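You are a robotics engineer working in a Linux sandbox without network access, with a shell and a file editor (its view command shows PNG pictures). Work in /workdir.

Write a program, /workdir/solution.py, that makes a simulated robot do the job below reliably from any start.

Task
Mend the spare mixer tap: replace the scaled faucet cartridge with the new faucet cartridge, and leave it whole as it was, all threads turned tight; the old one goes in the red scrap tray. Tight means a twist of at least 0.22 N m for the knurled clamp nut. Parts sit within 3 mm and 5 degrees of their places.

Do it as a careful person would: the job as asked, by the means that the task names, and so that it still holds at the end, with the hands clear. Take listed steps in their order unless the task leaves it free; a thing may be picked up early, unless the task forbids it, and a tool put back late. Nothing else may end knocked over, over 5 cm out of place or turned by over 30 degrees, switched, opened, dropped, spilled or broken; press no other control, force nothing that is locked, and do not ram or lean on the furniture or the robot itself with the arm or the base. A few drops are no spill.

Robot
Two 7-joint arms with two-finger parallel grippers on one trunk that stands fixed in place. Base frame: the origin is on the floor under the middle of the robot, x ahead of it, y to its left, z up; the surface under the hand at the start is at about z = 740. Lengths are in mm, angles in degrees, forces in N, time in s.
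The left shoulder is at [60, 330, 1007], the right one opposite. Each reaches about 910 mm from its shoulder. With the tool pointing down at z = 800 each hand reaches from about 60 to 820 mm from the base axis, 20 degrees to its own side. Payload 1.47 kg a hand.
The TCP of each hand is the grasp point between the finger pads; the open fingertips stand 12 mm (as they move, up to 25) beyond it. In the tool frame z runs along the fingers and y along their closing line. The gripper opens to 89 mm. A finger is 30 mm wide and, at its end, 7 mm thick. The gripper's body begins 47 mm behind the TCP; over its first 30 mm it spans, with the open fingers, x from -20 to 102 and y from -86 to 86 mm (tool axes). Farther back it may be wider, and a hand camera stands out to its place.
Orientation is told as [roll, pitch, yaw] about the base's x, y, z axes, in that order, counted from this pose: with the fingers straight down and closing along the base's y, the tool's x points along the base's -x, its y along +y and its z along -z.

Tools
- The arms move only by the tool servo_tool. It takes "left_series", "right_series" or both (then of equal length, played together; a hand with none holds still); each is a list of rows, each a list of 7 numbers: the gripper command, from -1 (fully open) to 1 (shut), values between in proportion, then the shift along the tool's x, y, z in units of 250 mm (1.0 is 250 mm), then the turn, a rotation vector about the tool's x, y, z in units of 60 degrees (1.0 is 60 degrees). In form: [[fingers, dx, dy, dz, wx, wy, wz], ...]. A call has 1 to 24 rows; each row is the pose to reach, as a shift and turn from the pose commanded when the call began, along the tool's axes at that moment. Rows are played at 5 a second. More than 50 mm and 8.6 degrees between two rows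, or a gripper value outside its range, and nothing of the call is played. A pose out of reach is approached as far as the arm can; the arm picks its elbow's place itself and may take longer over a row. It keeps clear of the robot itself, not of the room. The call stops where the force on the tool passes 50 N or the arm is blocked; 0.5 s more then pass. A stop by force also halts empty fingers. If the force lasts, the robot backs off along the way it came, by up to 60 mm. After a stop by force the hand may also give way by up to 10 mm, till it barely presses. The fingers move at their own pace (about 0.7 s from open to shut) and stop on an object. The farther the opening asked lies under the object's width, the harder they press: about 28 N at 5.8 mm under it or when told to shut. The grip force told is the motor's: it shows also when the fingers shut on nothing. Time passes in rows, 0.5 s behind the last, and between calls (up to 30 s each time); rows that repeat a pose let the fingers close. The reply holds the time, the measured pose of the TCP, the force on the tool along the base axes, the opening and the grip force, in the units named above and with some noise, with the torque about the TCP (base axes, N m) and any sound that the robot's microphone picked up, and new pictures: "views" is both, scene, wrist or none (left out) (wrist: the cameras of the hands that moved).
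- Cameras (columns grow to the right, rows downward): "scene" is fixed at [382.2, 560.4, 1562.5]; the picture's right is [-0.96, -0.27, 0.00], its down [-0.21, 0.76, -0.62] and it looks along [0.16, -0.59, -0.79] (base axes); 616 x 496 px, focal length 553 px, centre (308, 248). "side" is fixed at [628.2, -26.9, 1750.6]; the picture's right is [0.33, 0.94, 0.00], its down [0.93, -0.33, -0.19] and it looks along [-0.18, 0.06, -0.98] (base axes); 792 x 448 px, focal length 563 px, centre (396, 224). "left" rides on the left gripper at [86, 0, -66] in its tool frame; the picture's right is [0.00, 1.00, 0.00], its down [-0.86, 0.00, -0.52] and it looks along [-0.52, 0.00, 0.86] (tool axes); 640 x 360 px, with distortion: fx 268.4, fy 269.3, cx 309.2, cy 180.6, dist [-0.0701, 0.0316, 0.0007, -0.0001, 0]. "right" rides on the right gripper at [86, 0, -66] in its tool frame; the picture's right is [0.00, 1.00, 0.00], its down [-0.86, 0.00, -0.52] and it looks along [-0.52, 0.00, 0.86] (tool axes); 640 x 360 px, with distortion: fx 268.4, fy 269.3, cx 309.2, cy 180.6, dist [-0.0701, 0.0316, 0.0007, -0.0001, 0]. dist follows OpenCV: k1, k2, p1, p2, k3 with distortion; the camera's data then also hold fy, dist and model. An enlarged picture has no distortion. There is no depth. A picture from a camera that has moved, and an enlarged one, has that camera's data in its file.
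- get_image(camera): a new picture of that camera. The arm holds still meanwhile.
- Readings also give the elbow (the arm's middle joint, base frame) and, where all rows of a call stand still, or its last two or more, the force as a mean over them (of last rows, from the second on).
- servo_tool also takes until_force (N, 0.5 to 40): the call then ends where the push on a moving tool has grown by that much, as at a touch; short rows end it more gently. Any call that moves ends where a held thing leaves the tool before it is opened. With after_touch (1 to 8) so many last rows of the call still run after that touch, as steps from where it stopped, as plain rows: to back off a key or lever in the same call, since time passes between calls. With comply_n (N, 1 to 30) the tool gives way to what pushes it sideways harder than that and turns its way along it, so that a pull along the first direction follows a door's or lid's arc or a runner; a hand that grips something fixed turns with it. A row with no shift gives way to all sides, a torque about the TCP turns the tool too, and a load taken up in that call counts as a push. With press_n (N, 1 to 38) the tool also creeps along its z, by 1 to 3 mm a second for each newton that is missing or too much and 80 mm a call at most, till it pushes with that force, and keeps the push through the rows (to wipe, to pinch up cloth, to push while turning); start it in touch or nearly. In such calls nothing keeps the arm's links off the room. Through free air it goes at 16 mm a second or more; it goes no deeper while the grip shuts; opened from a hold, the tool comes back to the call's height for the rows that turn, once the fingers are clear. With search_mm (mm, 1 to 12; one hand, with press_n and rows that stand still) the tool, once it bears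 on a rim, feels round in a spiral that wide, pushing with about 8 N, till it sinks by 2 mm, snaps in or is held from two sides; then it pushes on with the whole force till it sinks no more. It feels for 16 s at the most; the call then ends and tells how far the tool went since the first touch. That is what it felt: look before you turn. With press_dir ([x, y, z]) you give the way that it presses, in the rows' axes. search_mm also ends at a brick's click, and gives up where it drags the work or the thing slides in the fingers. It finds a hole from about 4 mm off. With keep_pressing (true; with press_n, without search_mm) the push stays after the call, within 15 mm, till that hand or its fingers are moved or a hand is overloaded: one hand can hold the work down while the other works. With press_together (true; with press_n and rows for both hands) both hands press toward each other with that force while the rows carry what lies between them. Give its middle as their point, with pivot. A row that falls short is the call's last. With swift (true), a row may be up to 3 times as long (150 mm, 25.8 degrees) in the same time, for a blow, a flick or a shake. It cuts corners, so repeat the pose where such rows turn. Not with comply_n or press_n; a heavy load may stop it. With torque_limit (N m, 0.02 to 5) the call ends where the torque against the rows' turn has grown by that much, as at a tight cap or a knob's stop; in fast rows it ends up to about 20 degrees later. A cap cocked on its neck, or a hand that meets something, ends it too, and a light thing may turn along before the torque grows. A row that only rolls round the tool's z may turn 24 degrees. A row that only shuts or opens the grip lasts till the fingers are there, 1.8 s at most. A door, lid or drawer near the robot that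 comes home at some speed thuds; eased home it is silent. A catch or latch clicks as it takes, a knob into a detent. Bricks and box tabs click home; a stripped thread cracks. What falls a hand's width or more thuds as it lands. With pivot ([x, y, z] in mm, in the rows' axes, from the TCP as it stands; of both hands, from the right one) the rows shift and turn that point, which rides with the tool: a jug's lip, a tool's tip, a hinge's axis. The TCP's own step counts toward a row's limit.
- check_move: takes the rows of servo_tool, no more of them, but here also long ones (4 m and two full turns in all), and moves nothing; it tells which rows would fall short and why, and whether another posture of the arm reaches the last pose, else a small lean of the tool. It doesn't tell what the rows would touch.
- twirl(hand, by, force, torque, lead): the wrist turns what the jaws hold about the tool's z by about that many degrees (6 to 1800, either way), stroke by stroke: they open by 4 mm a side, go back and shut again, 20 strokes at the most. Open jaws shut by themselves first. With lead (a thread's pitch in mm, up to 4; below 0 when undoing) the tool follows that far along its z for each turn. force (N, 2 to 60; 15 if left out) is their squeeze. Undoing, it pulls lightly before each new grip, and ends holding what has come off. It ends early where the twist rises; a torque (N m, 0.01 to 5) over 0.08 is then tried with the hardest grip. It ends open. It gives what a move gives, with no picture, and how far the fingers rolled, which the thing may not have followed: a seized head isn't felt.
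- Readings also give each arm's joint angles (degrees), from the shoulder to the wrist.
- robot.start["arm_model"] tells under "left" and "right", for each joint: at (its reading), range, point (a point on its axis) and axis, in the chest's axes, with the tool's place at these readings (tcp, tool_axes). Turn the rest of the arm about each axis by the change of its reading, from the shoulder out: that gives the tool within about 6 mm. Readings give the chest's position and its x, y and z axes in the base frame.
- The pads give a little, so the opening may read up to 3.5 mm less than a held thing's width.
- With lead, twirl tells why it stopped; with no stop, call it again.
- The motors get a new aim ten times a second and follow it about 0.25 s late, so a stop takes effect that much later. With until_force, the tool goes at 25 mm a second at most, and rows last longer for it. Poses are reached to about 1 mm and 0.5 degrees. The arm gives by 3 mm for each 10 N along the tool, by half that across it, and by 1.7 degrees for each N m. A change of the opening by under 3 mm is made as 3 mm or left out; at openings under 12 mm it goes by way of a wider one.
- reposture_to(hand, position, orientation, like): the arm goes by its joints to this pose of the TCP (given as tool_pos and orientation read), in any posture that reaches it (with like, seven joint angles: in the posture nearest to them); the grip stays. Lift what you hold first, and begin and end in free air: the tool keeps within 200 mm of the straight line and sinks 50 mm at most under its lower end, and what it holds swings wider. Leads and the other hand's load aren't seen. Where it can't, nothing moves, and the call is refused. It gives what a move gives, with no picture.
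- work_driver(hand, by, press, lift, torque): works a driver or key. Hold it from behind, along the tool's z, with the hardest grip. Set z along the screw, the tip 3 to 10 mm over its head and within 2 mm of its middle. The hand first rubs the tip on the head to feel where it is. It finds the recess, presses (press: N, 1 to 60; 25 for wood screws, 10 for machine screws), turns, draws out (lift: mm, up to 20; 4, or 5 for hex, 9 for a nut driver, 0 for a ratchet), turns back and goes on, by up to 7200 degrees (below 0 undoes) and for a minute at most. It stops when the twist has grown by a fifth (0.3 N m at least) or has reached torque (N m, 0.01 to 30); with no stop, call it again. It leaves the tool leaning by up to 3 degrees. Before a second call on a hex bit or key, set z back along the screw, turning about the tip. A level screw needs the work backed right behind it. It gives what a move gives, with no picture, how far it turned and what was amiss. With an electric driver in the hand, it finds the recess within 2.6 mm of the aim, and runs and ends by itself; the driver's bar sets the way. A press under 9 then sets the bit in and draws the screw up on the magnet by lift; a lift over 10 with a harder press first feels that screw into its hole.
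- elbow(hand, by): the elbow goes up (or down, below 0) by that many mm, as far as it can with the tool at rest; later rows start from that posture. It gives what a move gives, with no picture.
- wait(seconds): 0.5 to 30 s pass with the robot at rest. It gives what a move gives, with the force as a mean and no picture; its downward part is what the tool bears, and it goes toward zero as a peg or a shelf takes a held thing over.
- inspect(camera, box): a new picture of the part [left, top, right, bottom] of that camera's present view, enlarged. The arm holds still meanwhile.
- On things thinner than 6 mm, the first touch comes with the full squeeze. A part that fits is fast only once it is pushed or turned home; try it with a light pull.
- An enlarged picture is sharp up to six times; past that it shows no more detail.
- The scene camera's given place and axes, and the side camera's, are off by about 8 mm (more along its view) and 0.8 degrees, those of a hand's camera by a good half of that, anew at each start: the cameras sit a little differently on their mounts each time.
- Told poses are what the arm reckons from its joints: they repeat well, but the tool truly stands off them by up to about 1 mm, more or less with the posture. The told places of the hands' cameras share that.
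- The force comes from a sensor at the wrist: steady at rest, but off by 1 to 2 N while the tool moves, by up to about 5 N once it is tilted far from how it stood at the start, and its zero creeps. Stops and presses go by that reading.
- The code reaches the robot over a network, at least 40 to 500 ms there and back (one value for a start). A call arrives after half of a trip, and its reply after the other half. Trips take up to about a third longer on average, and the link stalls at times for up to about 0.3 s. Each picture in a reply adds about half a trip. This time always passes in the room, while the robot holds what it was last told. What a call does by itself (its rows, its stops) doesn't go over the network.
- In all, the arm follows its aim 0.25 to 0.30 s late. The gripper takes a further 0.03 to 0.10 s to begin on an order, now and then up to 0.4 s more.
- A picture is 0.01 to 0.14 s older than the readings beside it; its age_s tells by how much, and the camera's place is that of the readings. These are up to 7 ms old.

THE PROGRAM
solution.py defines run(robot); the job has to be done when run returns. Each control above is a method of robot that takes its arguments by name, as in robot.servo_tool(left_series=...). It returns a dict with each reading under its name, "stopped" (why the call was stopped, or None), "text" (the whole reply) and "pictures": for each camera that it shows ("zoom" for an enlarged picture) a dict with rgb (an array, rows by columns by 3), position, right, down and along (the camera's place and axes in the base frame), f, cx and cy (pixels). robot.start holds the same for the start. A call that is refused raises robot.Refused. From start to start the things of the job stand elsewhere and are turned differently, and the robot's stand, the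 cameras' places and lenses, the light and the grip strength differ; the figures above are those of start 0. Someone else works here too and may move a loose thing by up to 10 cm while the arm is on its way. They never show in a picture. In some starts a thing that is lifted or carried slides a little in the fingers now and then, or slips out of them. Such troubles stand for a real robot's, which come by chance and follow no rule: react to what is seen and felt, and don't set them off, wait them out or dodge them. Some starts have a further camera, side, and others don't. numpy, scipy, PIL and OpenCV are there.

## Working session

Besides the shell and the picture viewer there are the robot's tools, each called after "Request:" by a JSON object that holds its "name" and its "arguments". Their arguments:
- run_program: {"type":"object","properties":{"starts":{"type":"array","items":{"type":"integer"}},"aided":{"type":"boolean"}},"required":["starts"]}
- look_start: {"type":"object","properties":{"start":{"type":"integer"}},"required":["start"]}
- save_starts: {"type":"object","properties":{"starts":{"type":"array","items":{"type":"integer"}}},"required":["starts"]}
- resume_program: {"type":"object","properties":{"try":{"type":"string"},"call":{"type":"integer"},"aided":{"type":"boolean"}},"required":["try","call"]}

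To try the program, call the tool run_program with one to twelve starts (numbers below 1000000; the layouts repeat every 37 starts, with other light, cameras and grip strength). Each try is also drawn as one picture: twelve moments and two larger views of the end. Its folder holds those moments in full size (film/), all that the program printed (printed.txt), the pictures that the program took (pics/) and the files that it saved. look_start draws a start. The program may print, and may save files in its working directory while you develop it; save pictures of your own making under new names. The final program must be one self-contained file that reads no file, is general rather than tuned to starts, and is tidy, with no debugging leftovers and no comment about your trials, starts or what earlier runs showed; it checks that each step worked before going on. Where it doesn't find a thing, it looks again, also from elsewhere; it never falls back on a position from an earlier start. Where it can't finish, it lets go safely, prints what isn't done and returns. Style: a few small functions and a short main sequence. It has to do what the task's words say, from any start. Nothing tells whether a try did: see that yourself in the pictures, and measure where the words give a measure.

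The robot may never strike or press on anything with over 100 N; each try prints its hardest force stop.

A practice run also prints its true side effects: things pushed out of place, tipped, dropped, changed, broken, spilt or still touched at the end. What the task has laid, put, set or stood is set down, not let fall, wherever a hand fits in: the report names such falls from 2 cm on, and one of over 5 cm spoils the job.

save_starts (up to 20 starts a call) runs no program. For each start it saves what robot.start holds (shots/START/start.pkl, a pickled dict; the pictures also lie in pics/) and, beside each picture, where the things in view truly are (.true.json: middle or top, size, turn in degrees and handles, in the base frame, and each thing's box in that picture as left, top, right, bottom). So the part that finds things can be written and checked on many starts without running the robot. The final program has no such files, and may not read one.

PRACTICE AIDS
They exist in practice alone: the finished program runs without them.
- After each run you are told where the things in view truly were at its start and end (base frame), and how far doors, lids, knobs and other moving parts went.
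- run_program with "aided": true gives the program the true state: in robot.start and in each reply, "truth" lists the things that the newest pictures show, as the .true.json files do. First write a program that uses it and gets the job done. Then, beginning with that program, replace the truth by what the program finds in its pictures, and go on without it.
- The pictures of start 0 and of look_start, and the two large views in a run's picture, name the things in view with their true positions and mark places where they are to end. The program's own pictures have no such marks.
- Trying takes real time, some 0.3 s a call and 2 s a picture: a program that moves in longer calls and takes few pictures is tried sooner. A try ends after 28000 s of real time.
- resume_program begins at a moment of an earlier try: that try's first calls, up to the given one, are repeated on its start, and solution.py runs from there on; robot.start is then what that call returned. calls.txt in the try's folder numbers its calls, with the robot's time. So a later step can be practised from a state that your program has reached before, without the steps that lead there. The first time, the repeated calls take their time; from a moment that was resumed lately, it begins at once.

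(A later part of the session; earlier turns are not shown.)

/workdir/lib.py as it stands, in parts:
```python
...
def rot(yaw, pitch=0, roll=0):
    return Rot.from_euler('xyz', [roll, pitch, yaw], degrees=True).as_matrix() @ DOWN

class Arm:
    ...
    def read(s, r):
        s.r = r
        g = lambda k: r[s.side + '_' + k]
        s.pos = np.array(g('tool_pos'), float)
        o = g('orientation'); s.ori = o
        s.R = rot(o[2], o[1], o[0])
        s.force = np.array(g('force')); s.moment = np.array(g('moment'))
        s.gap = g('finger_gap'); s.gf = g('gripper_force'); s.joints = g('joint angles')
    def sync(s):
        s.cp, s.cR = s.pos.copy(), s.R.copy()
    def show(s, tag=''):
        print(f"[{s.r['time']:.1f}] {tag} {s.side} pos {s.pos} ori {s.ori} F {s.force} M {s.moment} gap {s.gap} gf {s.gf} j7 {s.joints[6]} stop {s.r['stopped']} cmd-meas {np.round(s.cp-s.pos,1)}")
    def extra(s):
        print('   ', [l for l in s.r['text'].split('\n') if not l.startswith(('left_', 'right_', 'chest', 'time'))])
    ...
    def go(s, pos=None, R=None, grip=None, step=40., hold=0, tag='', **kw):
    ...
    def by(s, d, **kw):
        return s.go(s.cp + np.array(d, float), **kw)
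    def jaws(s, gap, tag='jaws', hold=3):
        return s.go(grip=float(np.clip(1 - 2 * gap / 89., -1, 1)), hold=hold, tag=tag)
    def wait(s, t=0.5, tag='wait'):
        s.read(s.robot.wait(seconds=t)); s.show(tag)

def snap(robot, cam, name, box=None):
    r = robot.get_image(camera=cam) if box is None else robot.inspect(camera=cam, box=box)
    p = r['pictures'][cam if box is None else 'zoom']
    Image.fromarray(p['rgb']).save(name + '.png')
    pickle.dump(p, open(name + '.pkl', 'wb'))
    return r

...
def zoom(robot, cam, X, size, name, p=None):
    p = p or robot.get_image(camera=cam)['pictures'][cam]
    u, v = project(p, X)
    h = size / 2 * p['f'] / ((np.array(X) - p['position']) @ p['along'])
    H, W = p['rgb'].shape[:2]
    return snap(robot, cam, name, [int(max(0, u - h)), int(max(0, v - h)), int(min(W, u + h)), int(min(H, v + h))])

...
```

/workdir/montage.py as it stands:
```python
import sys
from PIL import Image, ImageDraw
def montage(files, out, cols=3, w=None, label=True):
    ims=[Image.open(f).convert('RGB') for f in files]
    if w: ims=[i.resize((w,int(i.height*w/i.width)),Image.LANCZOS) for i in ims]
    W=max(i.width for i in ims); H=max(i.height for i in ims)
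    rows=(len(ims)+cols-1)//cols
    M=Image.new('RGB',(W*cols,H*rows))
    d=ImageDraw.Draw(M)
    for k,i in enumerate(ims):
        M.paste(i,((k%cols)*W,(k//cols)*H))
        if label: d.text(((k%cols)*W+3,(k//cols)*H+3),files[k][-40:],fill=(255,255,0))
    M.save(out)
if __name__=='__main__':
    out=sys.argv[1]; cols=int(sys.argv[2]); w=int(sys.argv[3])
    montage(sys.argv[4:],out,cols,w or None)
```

```bash
cd /workdir; R=runs/003_start0; cut -c1-260 $R/printed.txt; cat $R/calls.txt | cut -c1-150 | head -8; python3 montage.py tmp/m.png 3 0 $R/r?.png $R/s?.png; grep -o "{'name': '\(knurled\|scaled\)[^}]*}" $R/printed.txt; ls $R/pics
```

```text
[1.8] park left pos [ 379.7  300.2 1100. ] ori [-0.1, 0.0, 0.1] F [-0.1 -0.2  0. ] M [ 0.02 -0.02  0.  ] gap 88.9 gf 0.1 j7 -160.4 stop None cmd-meas [ 0.3 -0.2  0. ]
    ["left joints allow a turn about the tool's z of: [80.0, -360.0]"]
[3.9] above right pos [558.  -19.9 999.9] ori [0.0, 0.1, 0.0] F [0.  0.2 0.3] M [-0.03 -0.01 -0.03] gap 88.9 gf 0.1 j7 -154.9 stop None cmd-meas [ 0.  -0.1  0.1]
    ["right joints allow a turn about the tool's z of: [350.0, -20.0]"]
time: 3.9
left_tool_pos: [379.8, 299.8, 1100.2]
left_orientation: [0.0, -0.1, 0.1]
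left_force: [0.0, 0.1, 0.0]
left_moment: [-0.01, 0.0, 0.0]
left_finger_gap: 88.9
left_gripper_force: 0.0
left_joint angles: [39.4, -33.8, -23.7, 122.5, -12.9, 89.0, -160.3]
left_elbow: [-22.0, 424.1, 1277.1]
right_tool_pos: [558.0, -19.9, 999.9]
right_orientation: [0.0, 0.1, 0.0]
right_force: [0.0, 0.2, 0.3]
right_moment: [-0.03, -0.01, -0.03]
right_finger_gap: 88.9
right_gripper_force: 0.1
right_joint angles: [52.7, 24.4, -27.0, 81.9, 11.2, 76.4, -154.9]
right_elbow: [178.0, -214.0, 1254.1]
right joints allow a turn about the tool's z of: [350.0, -20.0]
chest position: [-0.1, -0.2, 1006.8]
chest axes: [[1.0, 0.0, 0.0], [0.0, 1.0, 0.0], [0.0, 0.0, 1.0]]
[5.0] wait right pos [557.9 -19.9 999.9] ori [0.1, 0.0, 0.0] F [0.  0.2 0. ] M [-0.04  0.   -0.01] gap 88.9 gf 0.1 j7 -154.9 stop None cmd-meas [ 0.1 -0.1  0.1]
[6.4] above2 right pos [557.9 -20.5 944.7] ori [0.1, 0.0, -0.1] F [0.  0.1 0.6] M [-0.02 -0.02 -0.01] gap 88.9 gf 0.0 j7 -156.2 stop None cmd-meas [0.1 0.5 0.3]
    ["right joints allow a turn about the tool's z of: [360.0, -20.0]"]
[8.6] jaws right pos [557.7 -20.6 944.7] ori [0.1, 0.0, 0.0] F [0. 0. 0.] M [-0.01 -0.02 -0.01] gap 55.0 gf 0.0 j7 -156.2 stop None cmd-meas [0.3 0.6 0.3]
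    ["right joints allow a turn about the tool's z of: [360.0, -20.0]"]
[10.7] at lever right pos [557.6 -20.4 907.9] ori [0.1, 0.0, 0.0] F [0.  0.2 0. ] M [-0.04  0.    0.  ] gap 55.0 gf 0.0 j7 -156.7 stop None cmd-meas [0.4 0.4 0.1]
    ["right joints allow a turn about the tool's z of: [360.0, -20.0]"]
[11.8] wait right pos [557.5 -20.3 908.2] ori [0.1, 0.0, 0.0] F [-0.1  0.2  0. ] M [-0.03 -0.02 -0.01] gap 55.0 gf 0.0 j7 -156.7 stop None cmd-meas [ 0.5  0.3 -0.2]
[14.0] jaws right pos [557.3 -19.1 908.4] ori [0.2, 0.0, 0.0] F [0.7 2.5 0.1] M [0.02 0.   0.  ] gap 34.3 gf 27.6 j7 -156.8 stop None cmd-meas [ 0.7 -0.9 -0.4]
    ["right joints allow a turn about the tool's z of: [360.0, -20.0]"]
[15.1] wait right pos [557.3 -19.1 908.4] ori [0.2, 0.0, 0.0] F [0.7 2.6 0.1] M [ 0.01  0.   -0.01] gap 34.3 gf 27.6 j7 -156.8 stop None cmd-meas [ 0.7 -0.9 -0.4]
[17.3] pull right pos [557.3 -19.2 908.4] ori [0.2, 0.0, 0.0] F [ 0.8  2.8 -1.5] M [ 0.04 -0.06  0.01] gap 34.3 gf 27.4 j7 -156.7 stop None cmd-meas [ 0.7 -0.8  1.6]
    ["right joints allow a turn about the tool's z of: [360.0, -20.0]"]
[18.5] pull right pos [557.8 -19.7 911.2] ori [0.2, -0.1, 0.0] F [-0.8  1.2 -0.2] M [ 0.07 -0.02 -0.02] gap 34.3 gf 28.2 j7 -156.6 stop None cmd-meas [ 0.2 -0.3  0.8]
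    ["right joints allow a turn about the tool's z of: [360.0, -20.0]", 'heard: pop']
[19.8] pull right pos [557.5 -19.8 913.4] ori [0.1, 0.1, 0.0] F [ 0.   2.8 -1.6] M [ 0.03  0.   -0.02] gap 34.3 gf 28.0 j7 -156.6 stop None cmd-meas [ 0.5 -0.2  0.6]
    ["right joints allow a turn about the tool's z of: [360.0, -20.0]"]
[21.1] pull right pos [557.3 -19.7 914.9] ori [0.1, 0.1, 0.0] F [-0.1  3.2 -2.3] M [ 0.01 -0.02  0.  ] gap 34.3 gf 27.8 j7 -156.6 stop None cmd-meas [ 0.7 -0.3  1.1]
    ["right joints allow a turn about the tool's z of: [360.0, -20.0]"]
[22.3] pull right pos [558.  -19.6 916.7] ori [0.1, 0.1, 0.0] F [-0.6  2.7 -2.3] M [0.02 0.01 0.  ] gap 34.3 gf 27.6 j7 -156.5 stop None cmd-meas [ 0.  -0.4  1.3]
    ["right joints allow a turn about the tool's z of: [360.0, -20.0]"]
[23.6] pull right pos [558.5 -20.2 919.7] ori [0.1, -0.1, -0.1] F [ 0.   0.5 -0.8] M [-0.04 -0.01  0.  ] gap 34.3 gf 27.8 j7 -156.4 stop None cmd-meas [-0.5  0.2  0.3]
    ["right joints allow a turn about the tool's z of: [360.0, -20.0]"]
[24.8] pull right pos [558.1 -20.1 922. ] ori [0.1, 0.0, 0.0] F [ 0.   0.3 -1. ] M [-0.06 -0.03 -0.01] gap 34.3 gf 27.9 j7 -156.4 stop None cmd-meas [-0.1  0.1  0. ]
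    ["right joints allow a turn about the tool's z of: [360.0, -20.0]"]
[26.1] pull right pos [558.3 -20.1 923.4] ori [0.1, 0.0, 0.0] F [ 0.1  0.3 -1.1] M [-0.05  0.   -0.01] gap 34.3 gf 27.4 j7 -156.3 stop None cmd-meas [-0.3  0.1  0.6]
    ["right joints allow a turn about the tool's z of: [360.0, -20.0]"]
[27.4] pull right pos [558.2 -20.1 926. ] ori [0.1, 0.0, 0.0] F [ 0.1  0.2 -1.1] M [-0.04 -0.02 -0.01] gap 34.3 gf 27.6 j7 -156.2 stop None cmd-meas [-0.2  0.1  0. ]
    ["right joints allow a turn about the tool's z of: [360.0, -20.0]"]
[28.6] pull right pos [558.1 -20.3 927.5] ori [0.1, 0.0, 0.0] F [ 0.1  0.1 -1.1] M [ 0.    0.   -0.01] gap 34.3 gf 28.2 j7 -156.2 stop None cmd-meas [-0.1  0.3  0.5]
    ["right joints allow a turn about the tool's z of: [360.0, -20.0]"]
[{'name': 'new faucet cartridge', 'centre': [450.0, -236.0, 784.0], 'size': [35.0, 38.0, 72.0], 'yaw': 171.0, 'tilt': 0, 'foot_top_z': [748.0, 820.0]}, {'name': 'faucet dome', 'centre': [558.0, -20.0, 869.0], 'size': [54.0, 54.0, 33.0], 'yaw': -90.0, 'tilt': 0
[30.8] pull right pos [558.1 -20.3 968.3] ori [0.1, 0.0, 0.0] F [ 0.1  0.2 -1. ] M [-0.04  0.   -0.02] gap 34.3 gf 27.5 j7 -155.3 stop None cmd-meas [-0.1  0.3 -0.3]
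    ["right joints allow a turn about the tool's z of: [360.0, -20.0]"]
[{'name': 'new faucet cartridge', 'centre': [450.0, -236.0, 784.0], 'size': [35.0, 38.0, 72.0], 'yaw': 171.0, 'tilt': 0, 'foot_top_z': [748.0, 820.0]}, {'name': 'faucet dome', 'centre': [558.0, -20.0, 869.0], 'size': [54.0, 54.0, 33.0], 'yaw': -90.0, 'tilt': 0
1 1.8 s servo_tool
2 3.9 s servo_tool
3 5.0 s wait
4 5.1 s get_image
5 6.4 s servo_tool
6 6.5 s get_image
7 8.6 s servo_tool
8 10.7 s servo_tool
000_left.json
000_left.png
000_right.json
000_right.png
000_scene.json
000_scene.png
000_side.json
000_side.png
004_right.json
004_right.png
007_right.json
007_right.png
012_right.json
012_right.png
015_right.json
015_right.png
016_scene.json
016_scene.png
017_zoom.json
017_zoom.png
030_right.json
030_right.png
032_right.json
032_right.png
033_scene.json
033_scene.png
034_zoom.json
034_zoom.png
```

View /workdir/tmp/m.png

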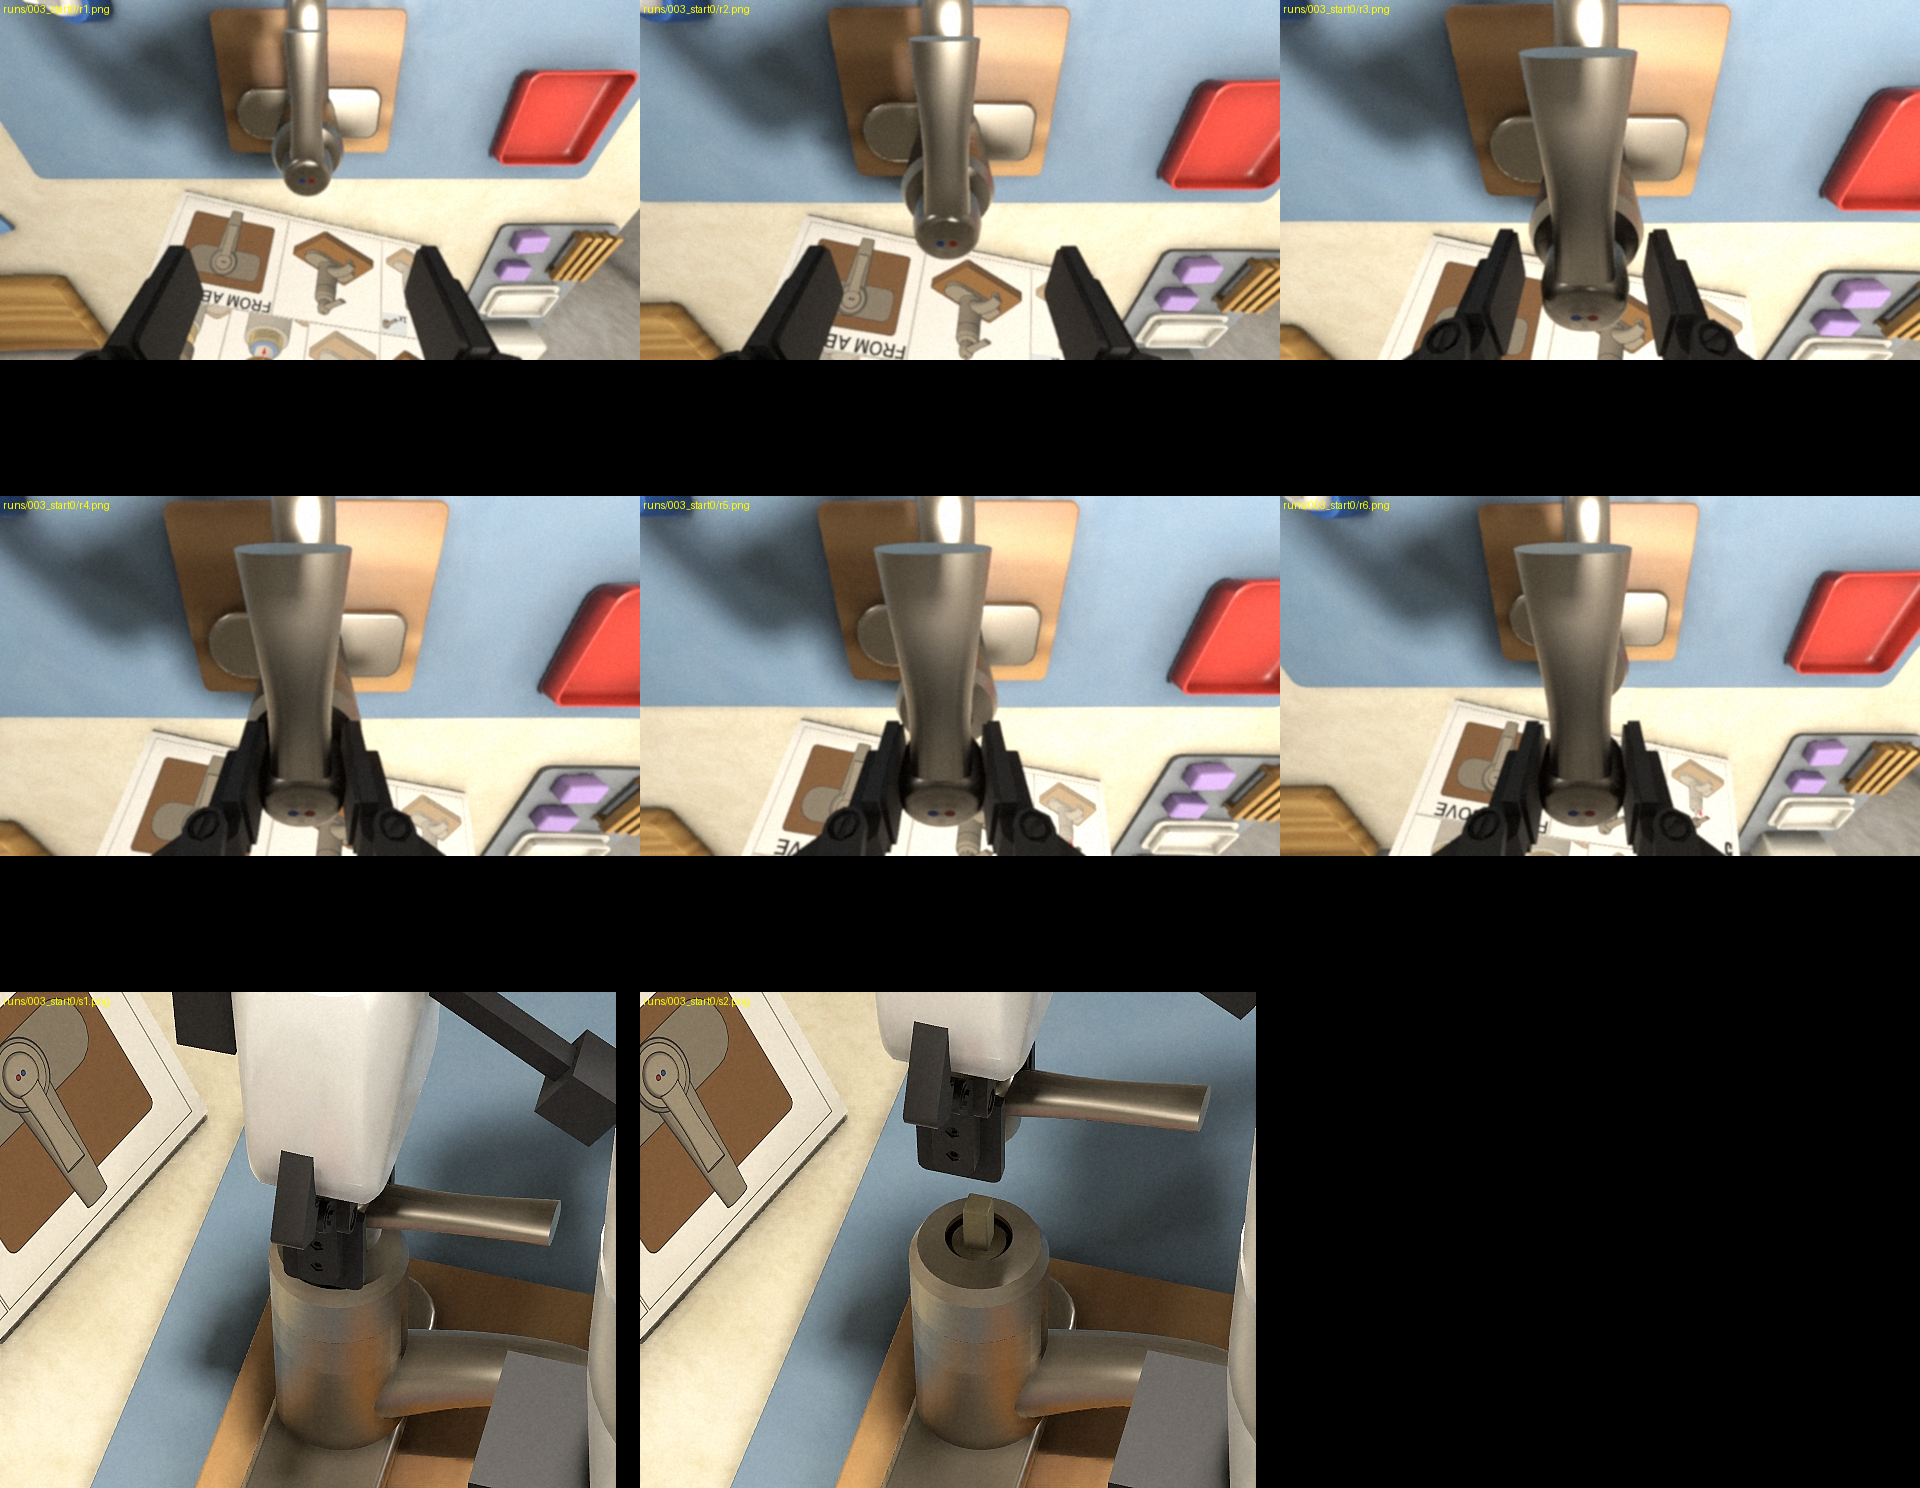

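```bash
cd /workdir; cat >> lib.py <<'EOF'

def tr(r, *names):
    for t in r.get('truth', []):
        if any(n in t['name'] for n in names):
            print('      T', t['name'], t.get('centre'), t['size'], 'yaw', t['yaw'], 'tilt', t.get('tilt'), t.get('foot_top_z'))
ALL = ('lever', 'dome', 'nut', 'cartridge', 'mixer')
EOF
sed -i "s/    def extra(s):/    def extra(s):\n        ls = [l for l in s.r['text'].split('\\\\n') if not l.startswith(('left_', 'right_', 'chest', 'time')) and 'joints allow' not in l]\n        if ls: print('   ', ls)\n    def extra0(s):/" lib.py
cat > exp.py <<'EOF'
def run(robot):
    c = np.array([558., -19.5])
    a = Arm(robot, 'right'); a.grip = 1
    a.go([440, 130, 968], rot(0), tag='carry')
    a.go([440, 130, 790], tag='down')
    a.go([440, 130, 755], step=5, until_force=3, tag='touch')
    a.wait()
    tr(zoom(robot, 'scene', [440, 130, 770], 200, 's1'), *ALL)
    a.jaws(55)
    a.by([0, 0, 60])
    tr(zoom(robot, 'scene', [440, 130, 770], 200, 's2'), *ALL)
    snap(robot, 'right', 'r1')
    a.go([440, 130, 960])
    a.go([*c, 960], grip=-1)
    snap(robot, 'right', 'r2')
    a.go([*c, 878], step=15, until_force=6)
    a.wait()
    a.jaws(0)
    a.wait()
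    snap(robot, 'right', 'r3')
    tr(zoom(robot, 'scene', [*c, 870], 150, 's3'), *ALL)
    for k in range(5):
        a.by([0, 0, 2], tag='pull', hold=2)
    a.by([0, 0, 70], tag='pull', hold=2, step=10)
    tr(zoom(robot, 'scene', [*c, 870], 150, 's4'), *ALL)
    a.go([420, -130, 958], tag='carry')
    a.go([420, -130, 790], tag='down')
    a.go([420, -130, 765], step=5, until_force=3, tag='touch')
    a.wait()
    a.jaws(89)
    a.by([0, 0, 60])
    tr(snap(robot, 'right', 'r4'), *ALL)
    a.go([420, -130, 960])
    a.go([*c, 940], grip=-1)
    tr(snap(robot, 'right', 'r5'), *ALL)
    tr(zoom(robot, 'scene', [*c, 870], 100, 's5'), *ALL)
    tr(zoom(robot, 'right', [*c, 870], 100, 'r6'), *ALL)
EOF
cat lib.py exp.py > solution.py
```

```text
(no output)
```

Request:
{"name": "resume_program", "arguments": {"try": "runs/003_start0", "call": 30, "aided": true}}

```text
start 0: the program ran to its end; ended at 79 s after 43 calls; force stops 0; side effects: none; picture: runs/004_start0/film.png
truly, at the start (base frame, mm): new faucet cartridge middle [450.0, -236.0, 784.0], turned 171.0 degrees; faucet dome middle [558.0, -20.0, 869.0], turned -90.0 degrees; spare faucet lever middle [524.0, -20.0, 906.0], turned -90.0 degrees; scrap top [568.0, 270.0, 752.0], turned -90.0 degrees; spare mixer tap middle [523.0, -20.0, 807.0], turned -90.0 degrees; faucet board middle [498.0, -20.0, 744.0], turned -90.0 degrees
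truly, at the end (base frame, mm): new faucet cartridge middle [450.0, -236.0, 784.0], turned 171.0 degrees; knurled clamp nut middle [558.0, -20.0, 863.0], turned -90.0 degrees; faucet dome middle [419.0, -130.0, 764.0], turned -90.0 degrees; spare faucet lever middle [404.0, 129.0, 757.0], turned -90.0 degrees; scaled faucet cartridge middle [559.0, -20.0, 868.0], turned -90.0 degrees; scrap top [568.0, 270.0, 752.0], turned -90.0 degrees; spare mixer tap middle [523.0, -20.0, 807.0], turned -90.0 degrees; faucet board middle [498.0, -20.0, 744.0], turned -90.0 degrees; faucet leaflet middle [830.0, -27.0, 873.0], turned -106.0 degrees; red scrap tray middle [568.0, 270.0, 760.0], turned -90.0 degrees; lavender guest soap middle [767.0, 330.0, 759.0], turned -86.0 degrees
, 764.0] [54.0, 54.0, 33.0] yaw -90.0 tilt 0 [748.0, 781.0]
      T spare faucet lever [404.0, 129.0, 757.0] [35.0, 103.0, 31.0] yaw -90.0 tilt 20 [724.0, 790.0]
      T scaled faucet cartridge [559.0, -20.0, 868.0] [35.0, 38.0, 72.0] yaw -90.0 tilt 0 [832.0, 904.0]
      T spare mixer tap [523.0, -20.0, 807.0] [190.0, 170.0, 118.0] yaw -90.0 tilt 0 [748.0, 866.0]
[76.3]  right pos [ 419.8 -129.8  960.6] ori [0.0, -0.2, 0.0] F [-0.3  0.   0.1] M [ 0.   -0.04 -0.02] gap 88.9 gf 0.0 j7 -145.6 stop None cmd-meas [ 0.2 -0.2 -0.6]
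[78.0]  right pos [557.6 -18.8 939.7] ori [-0.1, 0.0, 0.1] F [0.2 0.3 0.6] M [-0.06  0.02 -0.02] gap 88.9 gf 0.1 j7 -155.3 stop None cmd-meas [ 0.4 -0.7  0.3]
      T new faucet cartridge [450.0, -236.0, 784.0] [35.0, 38.0, 72.0] yaw 171.0 tilt 0 [748.0, 820.0]
      T knurled clamp nut [558.0, -20.0, 863.0] [47.0, 47.0, 16.0] yaw -90.0 tilt 0 [855.0, 871.0]
      T faucet dome [419.0, -130.0, 764.0] [54.0, 54.0, 33.0] yaw -90.0 tilt 0 [748.0, 781.0]
      T spare faucet lever [404.0, 129.0, 757.0] [35.0, 103.0, 31.0] yaw -90.0 tilt 20 [724.0, 790.0]
      T scaled faucet cartridge [559.0, -20.0, 868.0] [35.0, 38.0, 72.0] yaw -90.0 tilt 0 [832.0, 904.0]
      T spare mixer tap [523.0, -20.0, 807.0] [190.0, 170.0, 118.0] yaw -90.0 tilt 0 [748.0, 866.0]
      T new faucet cartridge [450.0, -236.0, 784.0] [35.0, 38.0, 72.0] yaw 171.0 tilt 0 [748.0, 820.0]
      T knurled clamp nut [558.0, -20.0, 863.0] [47.0, 47.0, 16.0] yaw -90.0 tilt 0 [855.0, 871.0]
      T faucet dome [419.0, -130.0, 764.0] [54.0, 54.0, 33.0] yaw -90.0 tilt 0 [748.0, 781.0]
      T spare faucet lever [404.0, 129.0, 757.0] [35.0, 103.0, 31.0] yaw -90.0 tilt 20 [724.0, 790.0]
      T scaled faucet cartridge [559.0, -20.0, 868.0] [35.0, 38.0, 72.0] yaw -90.0 tilt 0 [832.0, 904.0]
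      T spare mixer tap [523.0, -20.0, 807.0] [190.0, 170.0, 118.0] yaw -90.0 tilt 0 [748.0, 866.0]
      T new faucet cartridge [450.0, -236.0, 784.0] [35.0, 38.0, 72.0] yaw 171.0 tilt 0 [748.0, 820.0]
      T knurled clamp nut [558.0, -20.0, 863.0] [47.0, 47.0, 16.0] yaw -90.0 tilt 0 [855.0, 871.0]
      T faucet dome [419.0, -130.0, 764.0] [54.0, 54.0, 33.0] yaw -90.0 tilt 0 [748.0, 781.0]
      T spare faucet lever [404.0, 129.0, 757.0] [35.0, 103.0, 31.0] yaw -90.0 tilt 20 [724.0, 790.0]
      T scaled faucet cartridge [559.0, -20.0, 868.0] [35.0, 38.0, 72.0] yaw -90.0 tilt 0 [832.0, 904.0]
      T spare mixer tap [523.0, -20.0, 807.0] [190.0, 170.0, 118.0] yaw -90.0 tilt 0 [748.0, 866.0]
```

```bash
cd /workdir; R=runs/004_start0; grep -v "^      T" $R/printed.txt | cut -c1-200;  python3 montage.py tmp/m.png 3 0 $R/r?.png;  python3 montage.py tmp/m2.png 3 0 $R/s?.png
```

```text
[33.2] carry right pos [440.6 129.3 967.5] ori [-0.2, -0.1, 0.0] F [-0.1  0.2 -0.9] M [-0.04 -0.05 -0.01] gap 34.3 gf 28.4 j7 -135.6 stop None cmd-meas [-0.6  0.7  0.5]
[35.0] down right pos [440.3 128.9 789.3] ori [-0.2, -0.1, 0.1] F [ 0.1  0.1 -0.9] M [-0.04 -0.01  0.  ] gap 34.3 gf 27.4 j7 -139.7 stop None cmd-meas [-0.3  1.1  0.7]
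[36.7] touch right pos [440.2 129.1 773.4] ori [-0.2, -0.1, 0.0] F [0.  0.2 0.1] M [-0.04 -0.02  0.  ] gap 34.3 gf 28.0 j7 -139.8 stop stopped in row 5 (right hand): the force on the tool changed by a
    ["stopped in row 5 (right hand): the force on the tool changed by as much as was asked; the commanded pose now lies on the row's line, as far along as the tool got"]
[37.8] wait right pos [440.2 129.1 773.4] ori [-0.2, -0.1, 0.0] F [0.4 0.2 0. ] M [-0.04 -0.01 -0.01] gap 34.3 gf 27.1 j7 -139.8 stop None cmd-meas [0. 0. 0.]
[40.2] jaws right pos [440.2 129.1 773.4] ori [-0.2, -0.1, 0.1] F [-0.1  0.2  0. ] M [-0.04 -0.02  0.  ] gap 54.2 gf 0.0 j7 -139.8 stop None cmd-meas [0. 0. 0.]
[41.2]  right pos [439.9 129.  833.2] ori [-0.2, -0.1, 0.0] F [-0.2 -0.3 -0.2] M [ 0.02 -0.03 -0.01] gap 54.2 gf 0.0 j7 -137.9 stop None cmd-meas [0.3 0.1 0.2]
[43.6]  right pos [439.6 129.6 960.1] ori [-0.2, -0.1, 0.1] F [0.  0.2 0.1] M [-0.03  0.    0.  ] gap 54.2 gf 0.0 j7 -135.6 stop None cmd-meas [ 0.4  0.4 -0.1]
[46.0]  right pos [557.7 -17.8 959.8] ori [-0.1, -0.1, 0.1] F [-0.2  0.3  0.1] M [-0.05 -0.02 -0.01] gap 88.5 gf 0.1 j7 -155.1 stop None cmd-meas [ 0.3 -1.7  0.2]
[51.1]  right pos [557.8 -18.6 878. ] ori [-0.1, -0.1, 0.1] F [-0.1  0.3  0.3] M [-0.07 -0.03 -0.01] gap 88.5 gf 0.1 j7 -157.0 stop None cmd-meas [ 0.2 -0.9  0. ]
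[52.2] wait right pos [557.8 -18.6 877.9] ori [-0.1, -0.1, 0.1] F [-0.1  0.3  0.3] M [-0.06 -0.03 -0.01] gap 88.5 gf 0.1 j7 -157.0 stop None cmd-meas [ 0.2 -0.9  0.1]
[54.1] jaws right pos [558.  -19.1 877.9] ori [-0.1, -0.1, 0.1] F [-0.2  0.2  0.4] M [-0.05 -0.05  0.  ] gap 53.8 gf 28.2 j7 -157.1 stop None cmd-meas [ 0.  -0.4  0.1]
[55.2] wait right pos [558.  -19.1 877.9] ori [-0.1, -0.1, 0.1] F [-0.2  0.3  0.3] M [-0.05 -0.05  0.  ] gap 53.8 gf 28.0 j7 -157.1 stop None cmd-meas [ 0.  -0.4  0.1]
[57.3] pull right pos [558.  -19.1 877.9] ori [-0.1, -0.1, 0.1] F [ 0.8  0.8 -4.6] M [-0.03 -0.07  0.01] gap 53.8 gf 27.4 j7 -157.1 stop None cmd-meas [ 0.  -0.4  2.1]
[58.6] pull right pos [558.2 -19.2 882.1] ori [-0.1, -0.1, 0.1] F [0.  0.1 0.1] M [-0.02 -0.01 -0.02] gap 53.8 gf 27.7 j7 -157.0 stop None cmd-meas [-0.2 -0.3 -0.1]
    ['heard: pop']
[59.8] pull right pos [557.7 -19.3 884. ] ori [-0.1, -0.1, 0.1] F [ 0.1  0.  -0.2] M [-0.01  0.   -0.02] gap 53.8 gf 27.8 j7 -156.9 stop None cmd-meas [ 0.3 -0.2  0. ]
[61.1] pull right pos [557.8 -19.3 885.8] ori [-0.1, -0.1, 0.1] F [ 0.   0.2 -0.2] M [-0.04 -0.01 -0.02] gap 53.8 gf 27.7 j7 -156.8 stop None cmd-meas [ 0.2 -0.2  0.2]
[62.4] pull right pos [557.8 -19.5 887.6] ori [-0.1, -0.1, 0.1] F [0.1 0.2 0. ] M [-0.06  0.   -0.02] gap 53.8 gf 27.7 j7 -156.8 stop None cmd-meas [0.2 0.  0.4]
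[64.8] pull right pos [558.3 -19.3 957.8] ori [-0.1, -0.1, 0.1] F [ 0.   0.  -0.1] M [ 0.   -0.01 -0.02] gap 53.8 gf 27.9 j7 -155.0 stop None cmd-meas [-0.3 -0.2  0.2]
[67.0] carry right pos [ 419.6 -129.5  957.8] ori [-0.1, -0.2, 0.0] F [ 0.   0.3 -0.1] M [-0.05  0.01 -0.01] gap 53.8 gf 27.9 j7 -145.6 stop None cmd-meas [ 0.4 -0.5  0.2]
[68.8] down right pos [ 420.1 -129.8  789.5] ori [-0.1, -0.1, 0.0] F [-0.2  0.   0.1] M [ 0.   -0.03  0.  ] gap 53.8 gf 27.8 j7 -156.4 stop None cmd-meas [-0.1 -0.2  0.5]
[70.5] touch right pos [ 419.9 -129.7  773.5] ori [-0.1, -0.1, 0.0] F [ 0.2 -0.1  0.6] M [-0.03 -0.02  0.  ] gap 53.8 gf 27.6 j7 -159.3 stop stopped in row 5 (right hand): the force on the tool change
    ["stopped in row 5 (right hand): the force on the tool changed by as much as was asked; the commanded pose now lies on the row's line, as far along as the tool got"]
[71.6] wait right pos [ 419.8 -129.5  773.5] ori [-0.1, -0.1, 0.0] F [ 0.2 -0.1  0.2] M [ 0.   -0.02 -0.01] gap 53.8 gf 27.7 j7 -159.3 stop None cmd-meas [ 0.1 -0.2  0. ]
[73.5] jaws right pos [ 419.8 -129.5  773.6] ori [-0.1, -0.1, 0.0] F [-0.1  0.1  0.3] M [-0.03 -0.02  0.  ] gap 88.9 gf 0.1 j7 -159.3 stop None cmd-meas [ 0.1 -0.2 -0.1]
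[74.5]  right pos [ 420.  -130.   833.8] ori [-0.1, -0.2, 0.1] F [-0.2 -0.1  0.5] M [ 0.01 -0.03 -0.02] gap 88.9 gf 0.0 j7 -151.8 stop None cmd-meas [-0.1  0.3 -0.3]
[76.3]  right pos [ 419.8 -129.8  960.6] ori [0.0, -0.2, 0.0] F [-0.3  0.   0.1] M [ 0.   -0.04 -0.02] gap 88.9 gf 0.0 j7 -145.6 stop None cmd-meas [ 0.2 -0.2 -0.6]
[78.0]  right pos [557.6 -18.8 939.7] ori [-0.1, 0.0, 0.1] F [0.2 0.3 0.6] M [-0.06  0.02 -0.02] gap 88.9 gf 0.1 j7 -155.3 stop None cmd-meas [ 0.4 -0.7  0.3]
```

View /workdir/tmp/m.png

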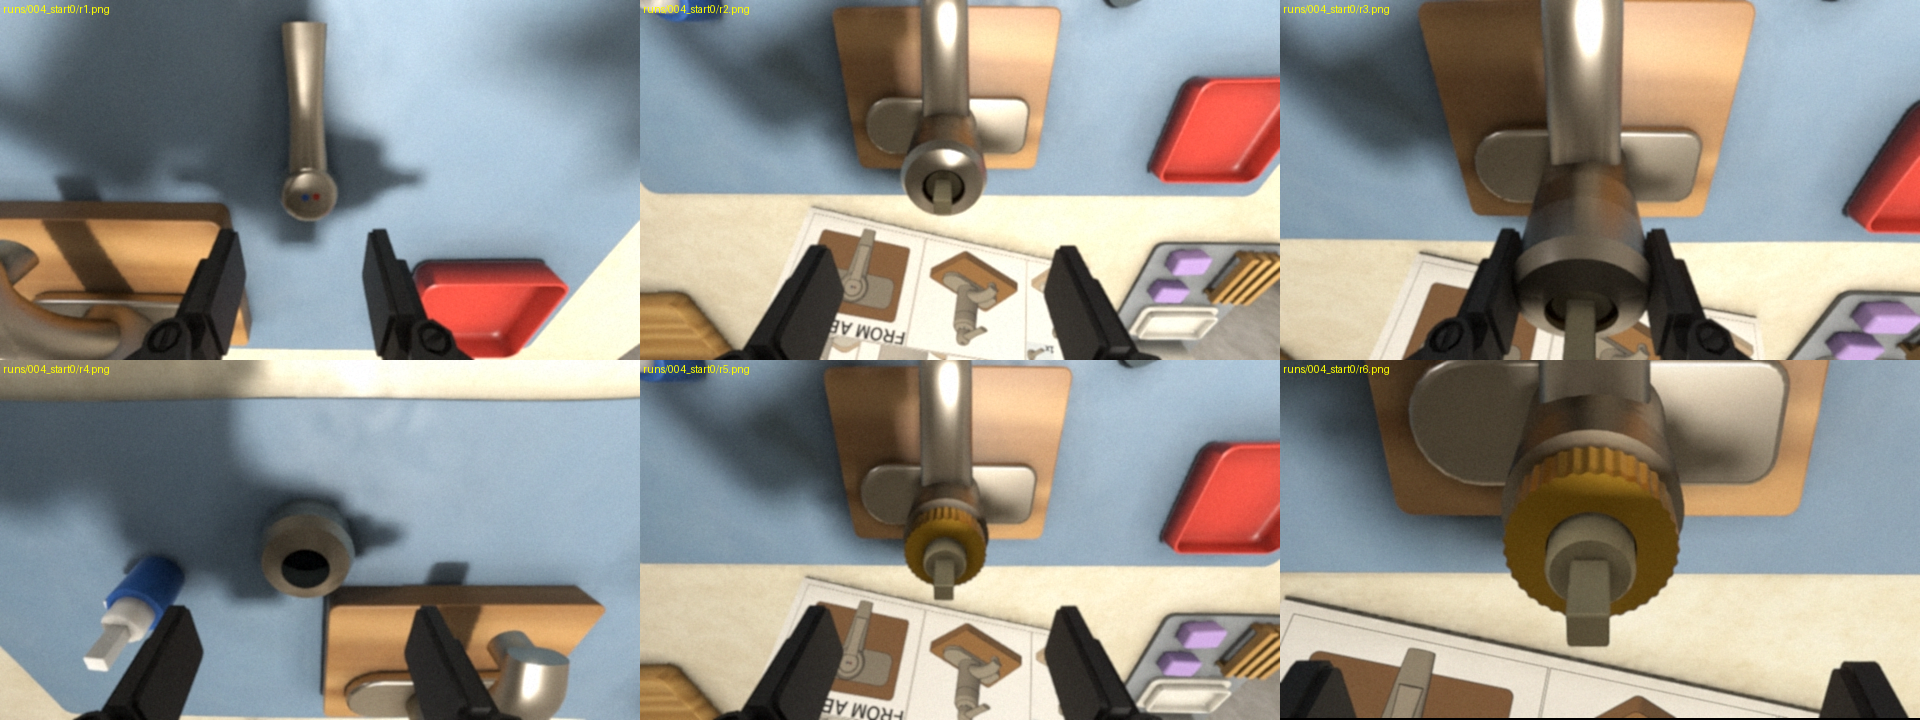

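View /workdir/tmp/m2.png

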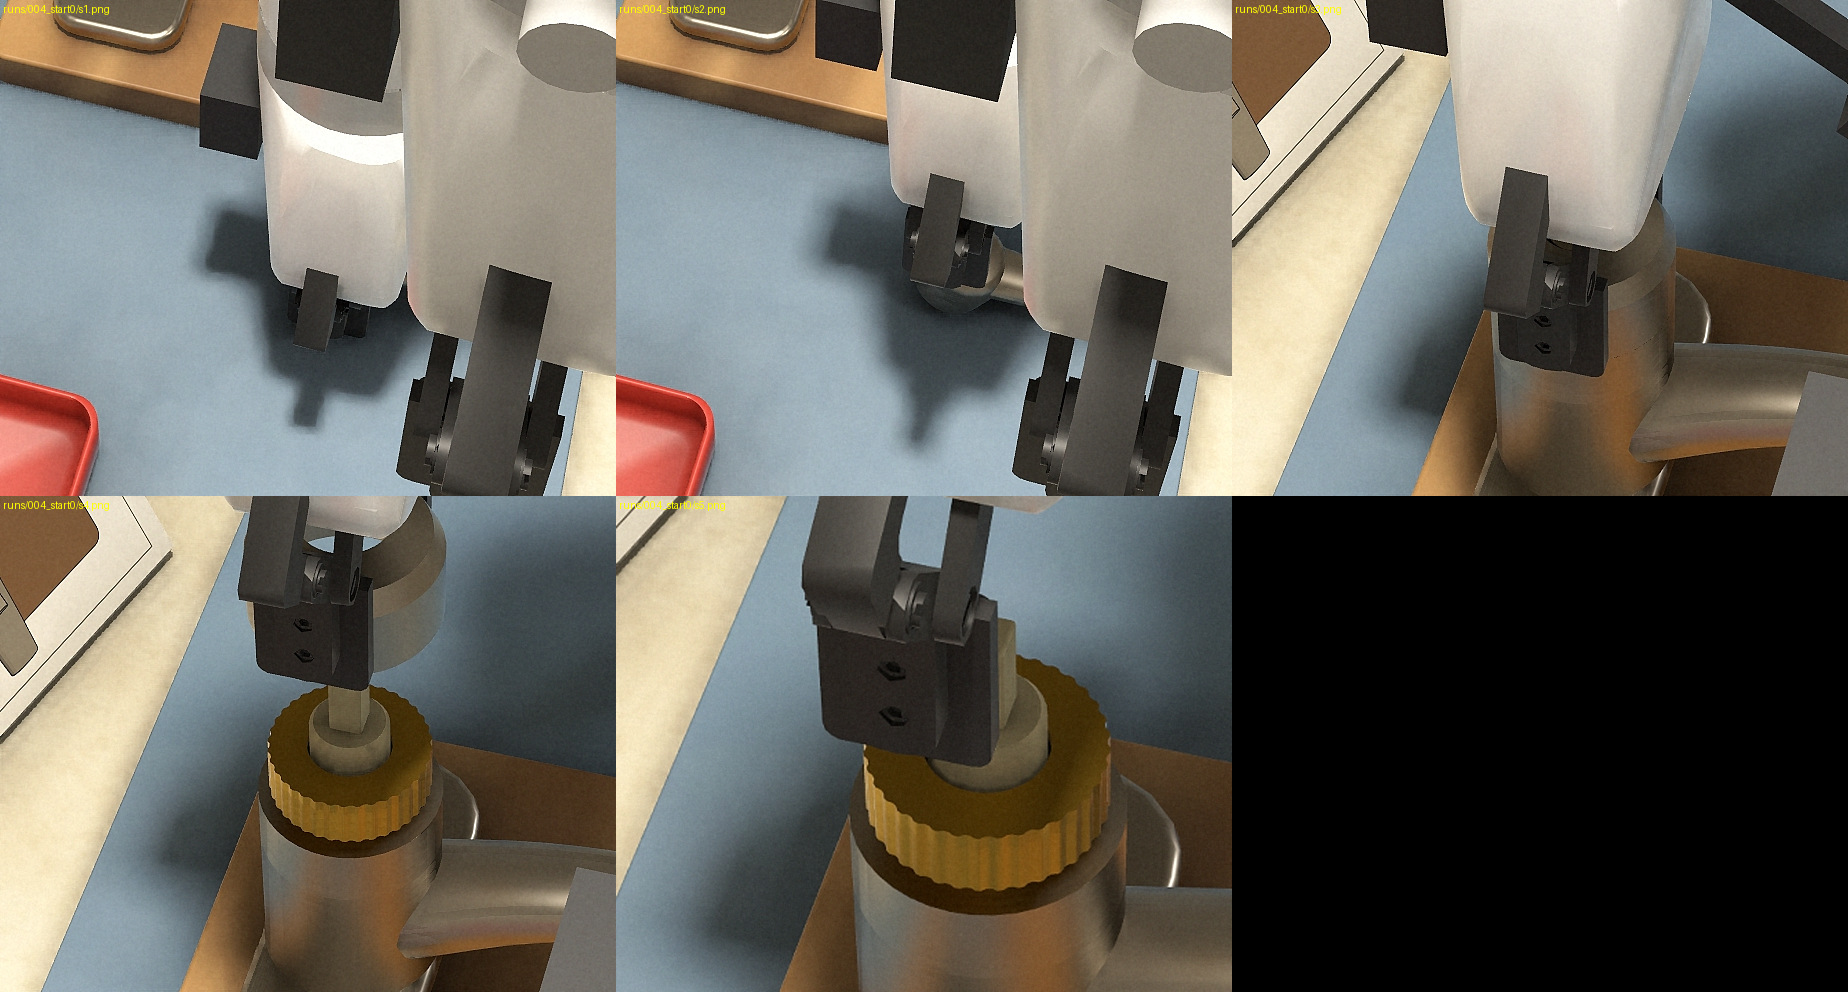

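```bash
cd /workdir; cat > exp.py <<'EOF'
def run(robot):
    c = np.array([558., -19.5])
    a = Arm(robot, 'right'); b = Arm(robot, 'left')
    b.go([480, 330, 850], rot(0))
    for g in (89, 70, 55, 47, 35, 22, 10, 0):
        b.jaws(g)
        b.go([470, 330, 780])
        b.go([470, 330, 750], step=2, until_force=2, tag='TIP %d' % g)
        b.by([0, 0, 20])
    b.go([300, 450, 1100], rot(0), grip=-1)
    a.go([*c, 940], rot(-90))
    a.jaws(60)
    a.go([*c, 880], step=10, until_force=5)
    a.jaws(0)
    a.wait()
    tr(zoom(robot, 'scene', [*c, 870], 100, 's1'), *ALL)
    for k in range(3):
        r = robot.twirl(hand='right', by=-360, force=25, lead=-1.5, torque=0.6)
        a.read(r); a.sync(); a.show('twirl'); a.extra()
        tr(zoom(robot, 'scene', [*c, 870], 100, 's%d' % (k + 2)), 'nut', 'mixer')
EOF
cat lib.py exp.py > solution.py
```

```text
(no output)
```

Request:
{"name": "resume_program", "arguments": {"try": "runs/004_start0", "call": 73, "aided": true}}

```text
start 0: the program ran to its end; ended at 250 s after 50 calls; force stops 0; side effects: none; picture: runs/005_start0/film.png
truly, at the start (base frame, mm): new faucet cartridge middle [450.0, -236.0, 784.0], turned 171.0 degrees; faucet dome middle [558.0, -20.0, 869.0], turned -90.0 degrees; spare faucet lever middle [524.0, -20.0, 906.0], turned -90.0 degrees; scrap top [568.0, 270.0, 752.0], turned -90.0 degrees; spare mixer tap middle [523.0, -20.0, 807.0], turned -90.0 degrees; faucet board middle [498.0, -20.0, 744.0], turned -90.0 degrees
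truly, at the end (base frame, mm): new faucet cartridge middle [450.0, -236.0, 784.0], turned 171.0 degrees; knurled clamp nut middle [558.0, -20.0, 868.0], turned -89.0 degrees; faucet dome middle [419.0, -130.0, 764.0], turned -90.0 degrees; spare faucet lever middle [404.0, 129.0, 757.0], turned -90.0 degrees; scaled faucet cartridge middle [560.0, -20.0, 868.0], turned -90.0 degrees; scrap top [568.0, 270.0, 752.0], turned -90.0 degrees; spare mixer tap middle [523.0, -20.0, 807.0], turned -90.0 degrees; faucet board middle [498.0, -20.0, 744.0], turned -90.0 degrees; faucet leaflet middle [830.0, -27.0, 873.0], turned -106.0 degrees; red scrap tray middle [568.0, 270.0, 760.0], turned -90.0 degrees; lavender guest soap middle [767.0, 330.0, 759.0], turned -86.0 degrees
eas [-0.4  0.5  0.2]
[132.2] jaws right pos [558.5 -20.  939.8] ori [-0.1, 0.0, -89.9] F [-0.1 -0.1  0.1] M [ 0.01 -0.02 -0.01] gap 60.1 gf 0.1 j7 -69.7 stop None cmd-meas [-0.5  0.5  0.2]
[135.3]  right pos [557.6 -19.9 879.4] ori [-0.1, 0.0, -89.9] F [-0.1  0.4  0. ] M [-0.06 -0.03 -0.01] gap 60.1 gf 0.1 j7 -71.8 stop None cmd-meas [0.4 0.4 0.6]
[136.9] jaws right pos [558.  -19.4 879.8] ori [-0.1, 0.0, -89.9] F [1.6 0.8 0.1] M [ 0.08 -0.24 -0.02] gap 47.2 gf 27.7 j7 -71.8 stop None cmd-meas [ 0.  -0.1  0.2]
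[138.1] wait right pos [558.  -19.4 879.8] ori [-0.1, 0.0, -89.9] F [1.5 0.8 0.2] M [ 0.1  -0.37 -0.03] gap 47.2 gf 27.5 j7 -71.8 stop None cmd-meas [ 0.  -0.1  0.2]
      T new faucet cartridge [450.0, -236.0, 784.0] [35.0, 38.0, 72.0] yaw 171.0 tilt 0 [748.0, 820.0]
      T knurled clamp nut [558.0, -20.0, 863.0] [47.0, 47.0, 16.0] yaw -90.0 tilt 0 [855.0, 871.0]
      T faucet dome [419.0, -130.0, 764.0] [54.0, 54.0, 33.0] yaw -90.0 tilt 0 [748.0, 781.0]
      T spare faucet lever [404.0, 129.0, 757.0] [35.0, 103.0, 31.0] yaw -90.0 tilt 20 [724.0, 790.0]
      T scaled faucet cartridge [559.0, -20.0, 868.0] [35.0, 38.0, 72.0] yaw -90.0 tilt 0 [832.0, 904.0]
      T spare mixer tap [523.0, -20.0, 807.0] [190.0, 170.0, 118.0] yaw -90.0 tilt 0 [748.0, 866.0]
[174.2] twirl right pos [558.  -19.2 881.4] ori [0.2, -0.2, -90.2] F [ 0.  -0.1  0.3] M [ 0.   -0.01 -0.01] gap 71.0 gf 0.0 j7 -61.5 stop None cmd-meas [0. 0. 0.]
    ['fingers rolled: -360.0', 'strokes: 4']
      T knurled clamp nut [558.0, -20.0, 865.0] [47.0, 47.0, 16.0] yaw -90.0 tilt 0 [857.0, 873.0]
      T spare mixer tap [523.0, -20.0, 807.0] [190.0, 170.0, 118.0] yaw -90.0 tilt 0 [748.0, 866.0]
[210.2] twirl right pos [557.9 -19.  883.6] ori [0.8, -0.4, -89.8] F [0.  0.  0.2] M [ 0.   -0.01 -0.01] gap 71.0 gf 0.1 j7 -56.4 stop None cmd-meas [0. 0. 0.]
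    ['fingers rolled: -360.0', 'strokes: 4']
      T knurled clamp nut [558.0, -20.0, 866.0] [47.0, 47.0, 16.0] yaw -90.0 tilt 0 [858.0, 874.0]
      T spare mixer tap [523.0, -20.0, 807.0] [190.0, 170.0, 118.0] yaw -90.0 tilt 0 [748.0, 866.0]
[249.9] twirl right pos [557.9 -19.2 886.3] ori [0.7, -0.2, -89.4] F [0.1 0.  0.2] M [-0.02  0.03 -0.01] gap 71.0 gf 0.1 j7 -52.5 stop None cmd-meas [0. 0. 0.]
    ['fingers rolled: -360.0', 'strokes: 4']
      T knurled clamp nut [558.0, -20.0, 868.0] [47.0, 47.0, 16.0] yaw -89.0 tilt 0 [860.0, 876.0]
      T spare mixer tap [523.0, -20.0, 807.0] [190.0, 170.0, 118.0] yaw -90.0 tilt 0 [748.0, 866.0]
```

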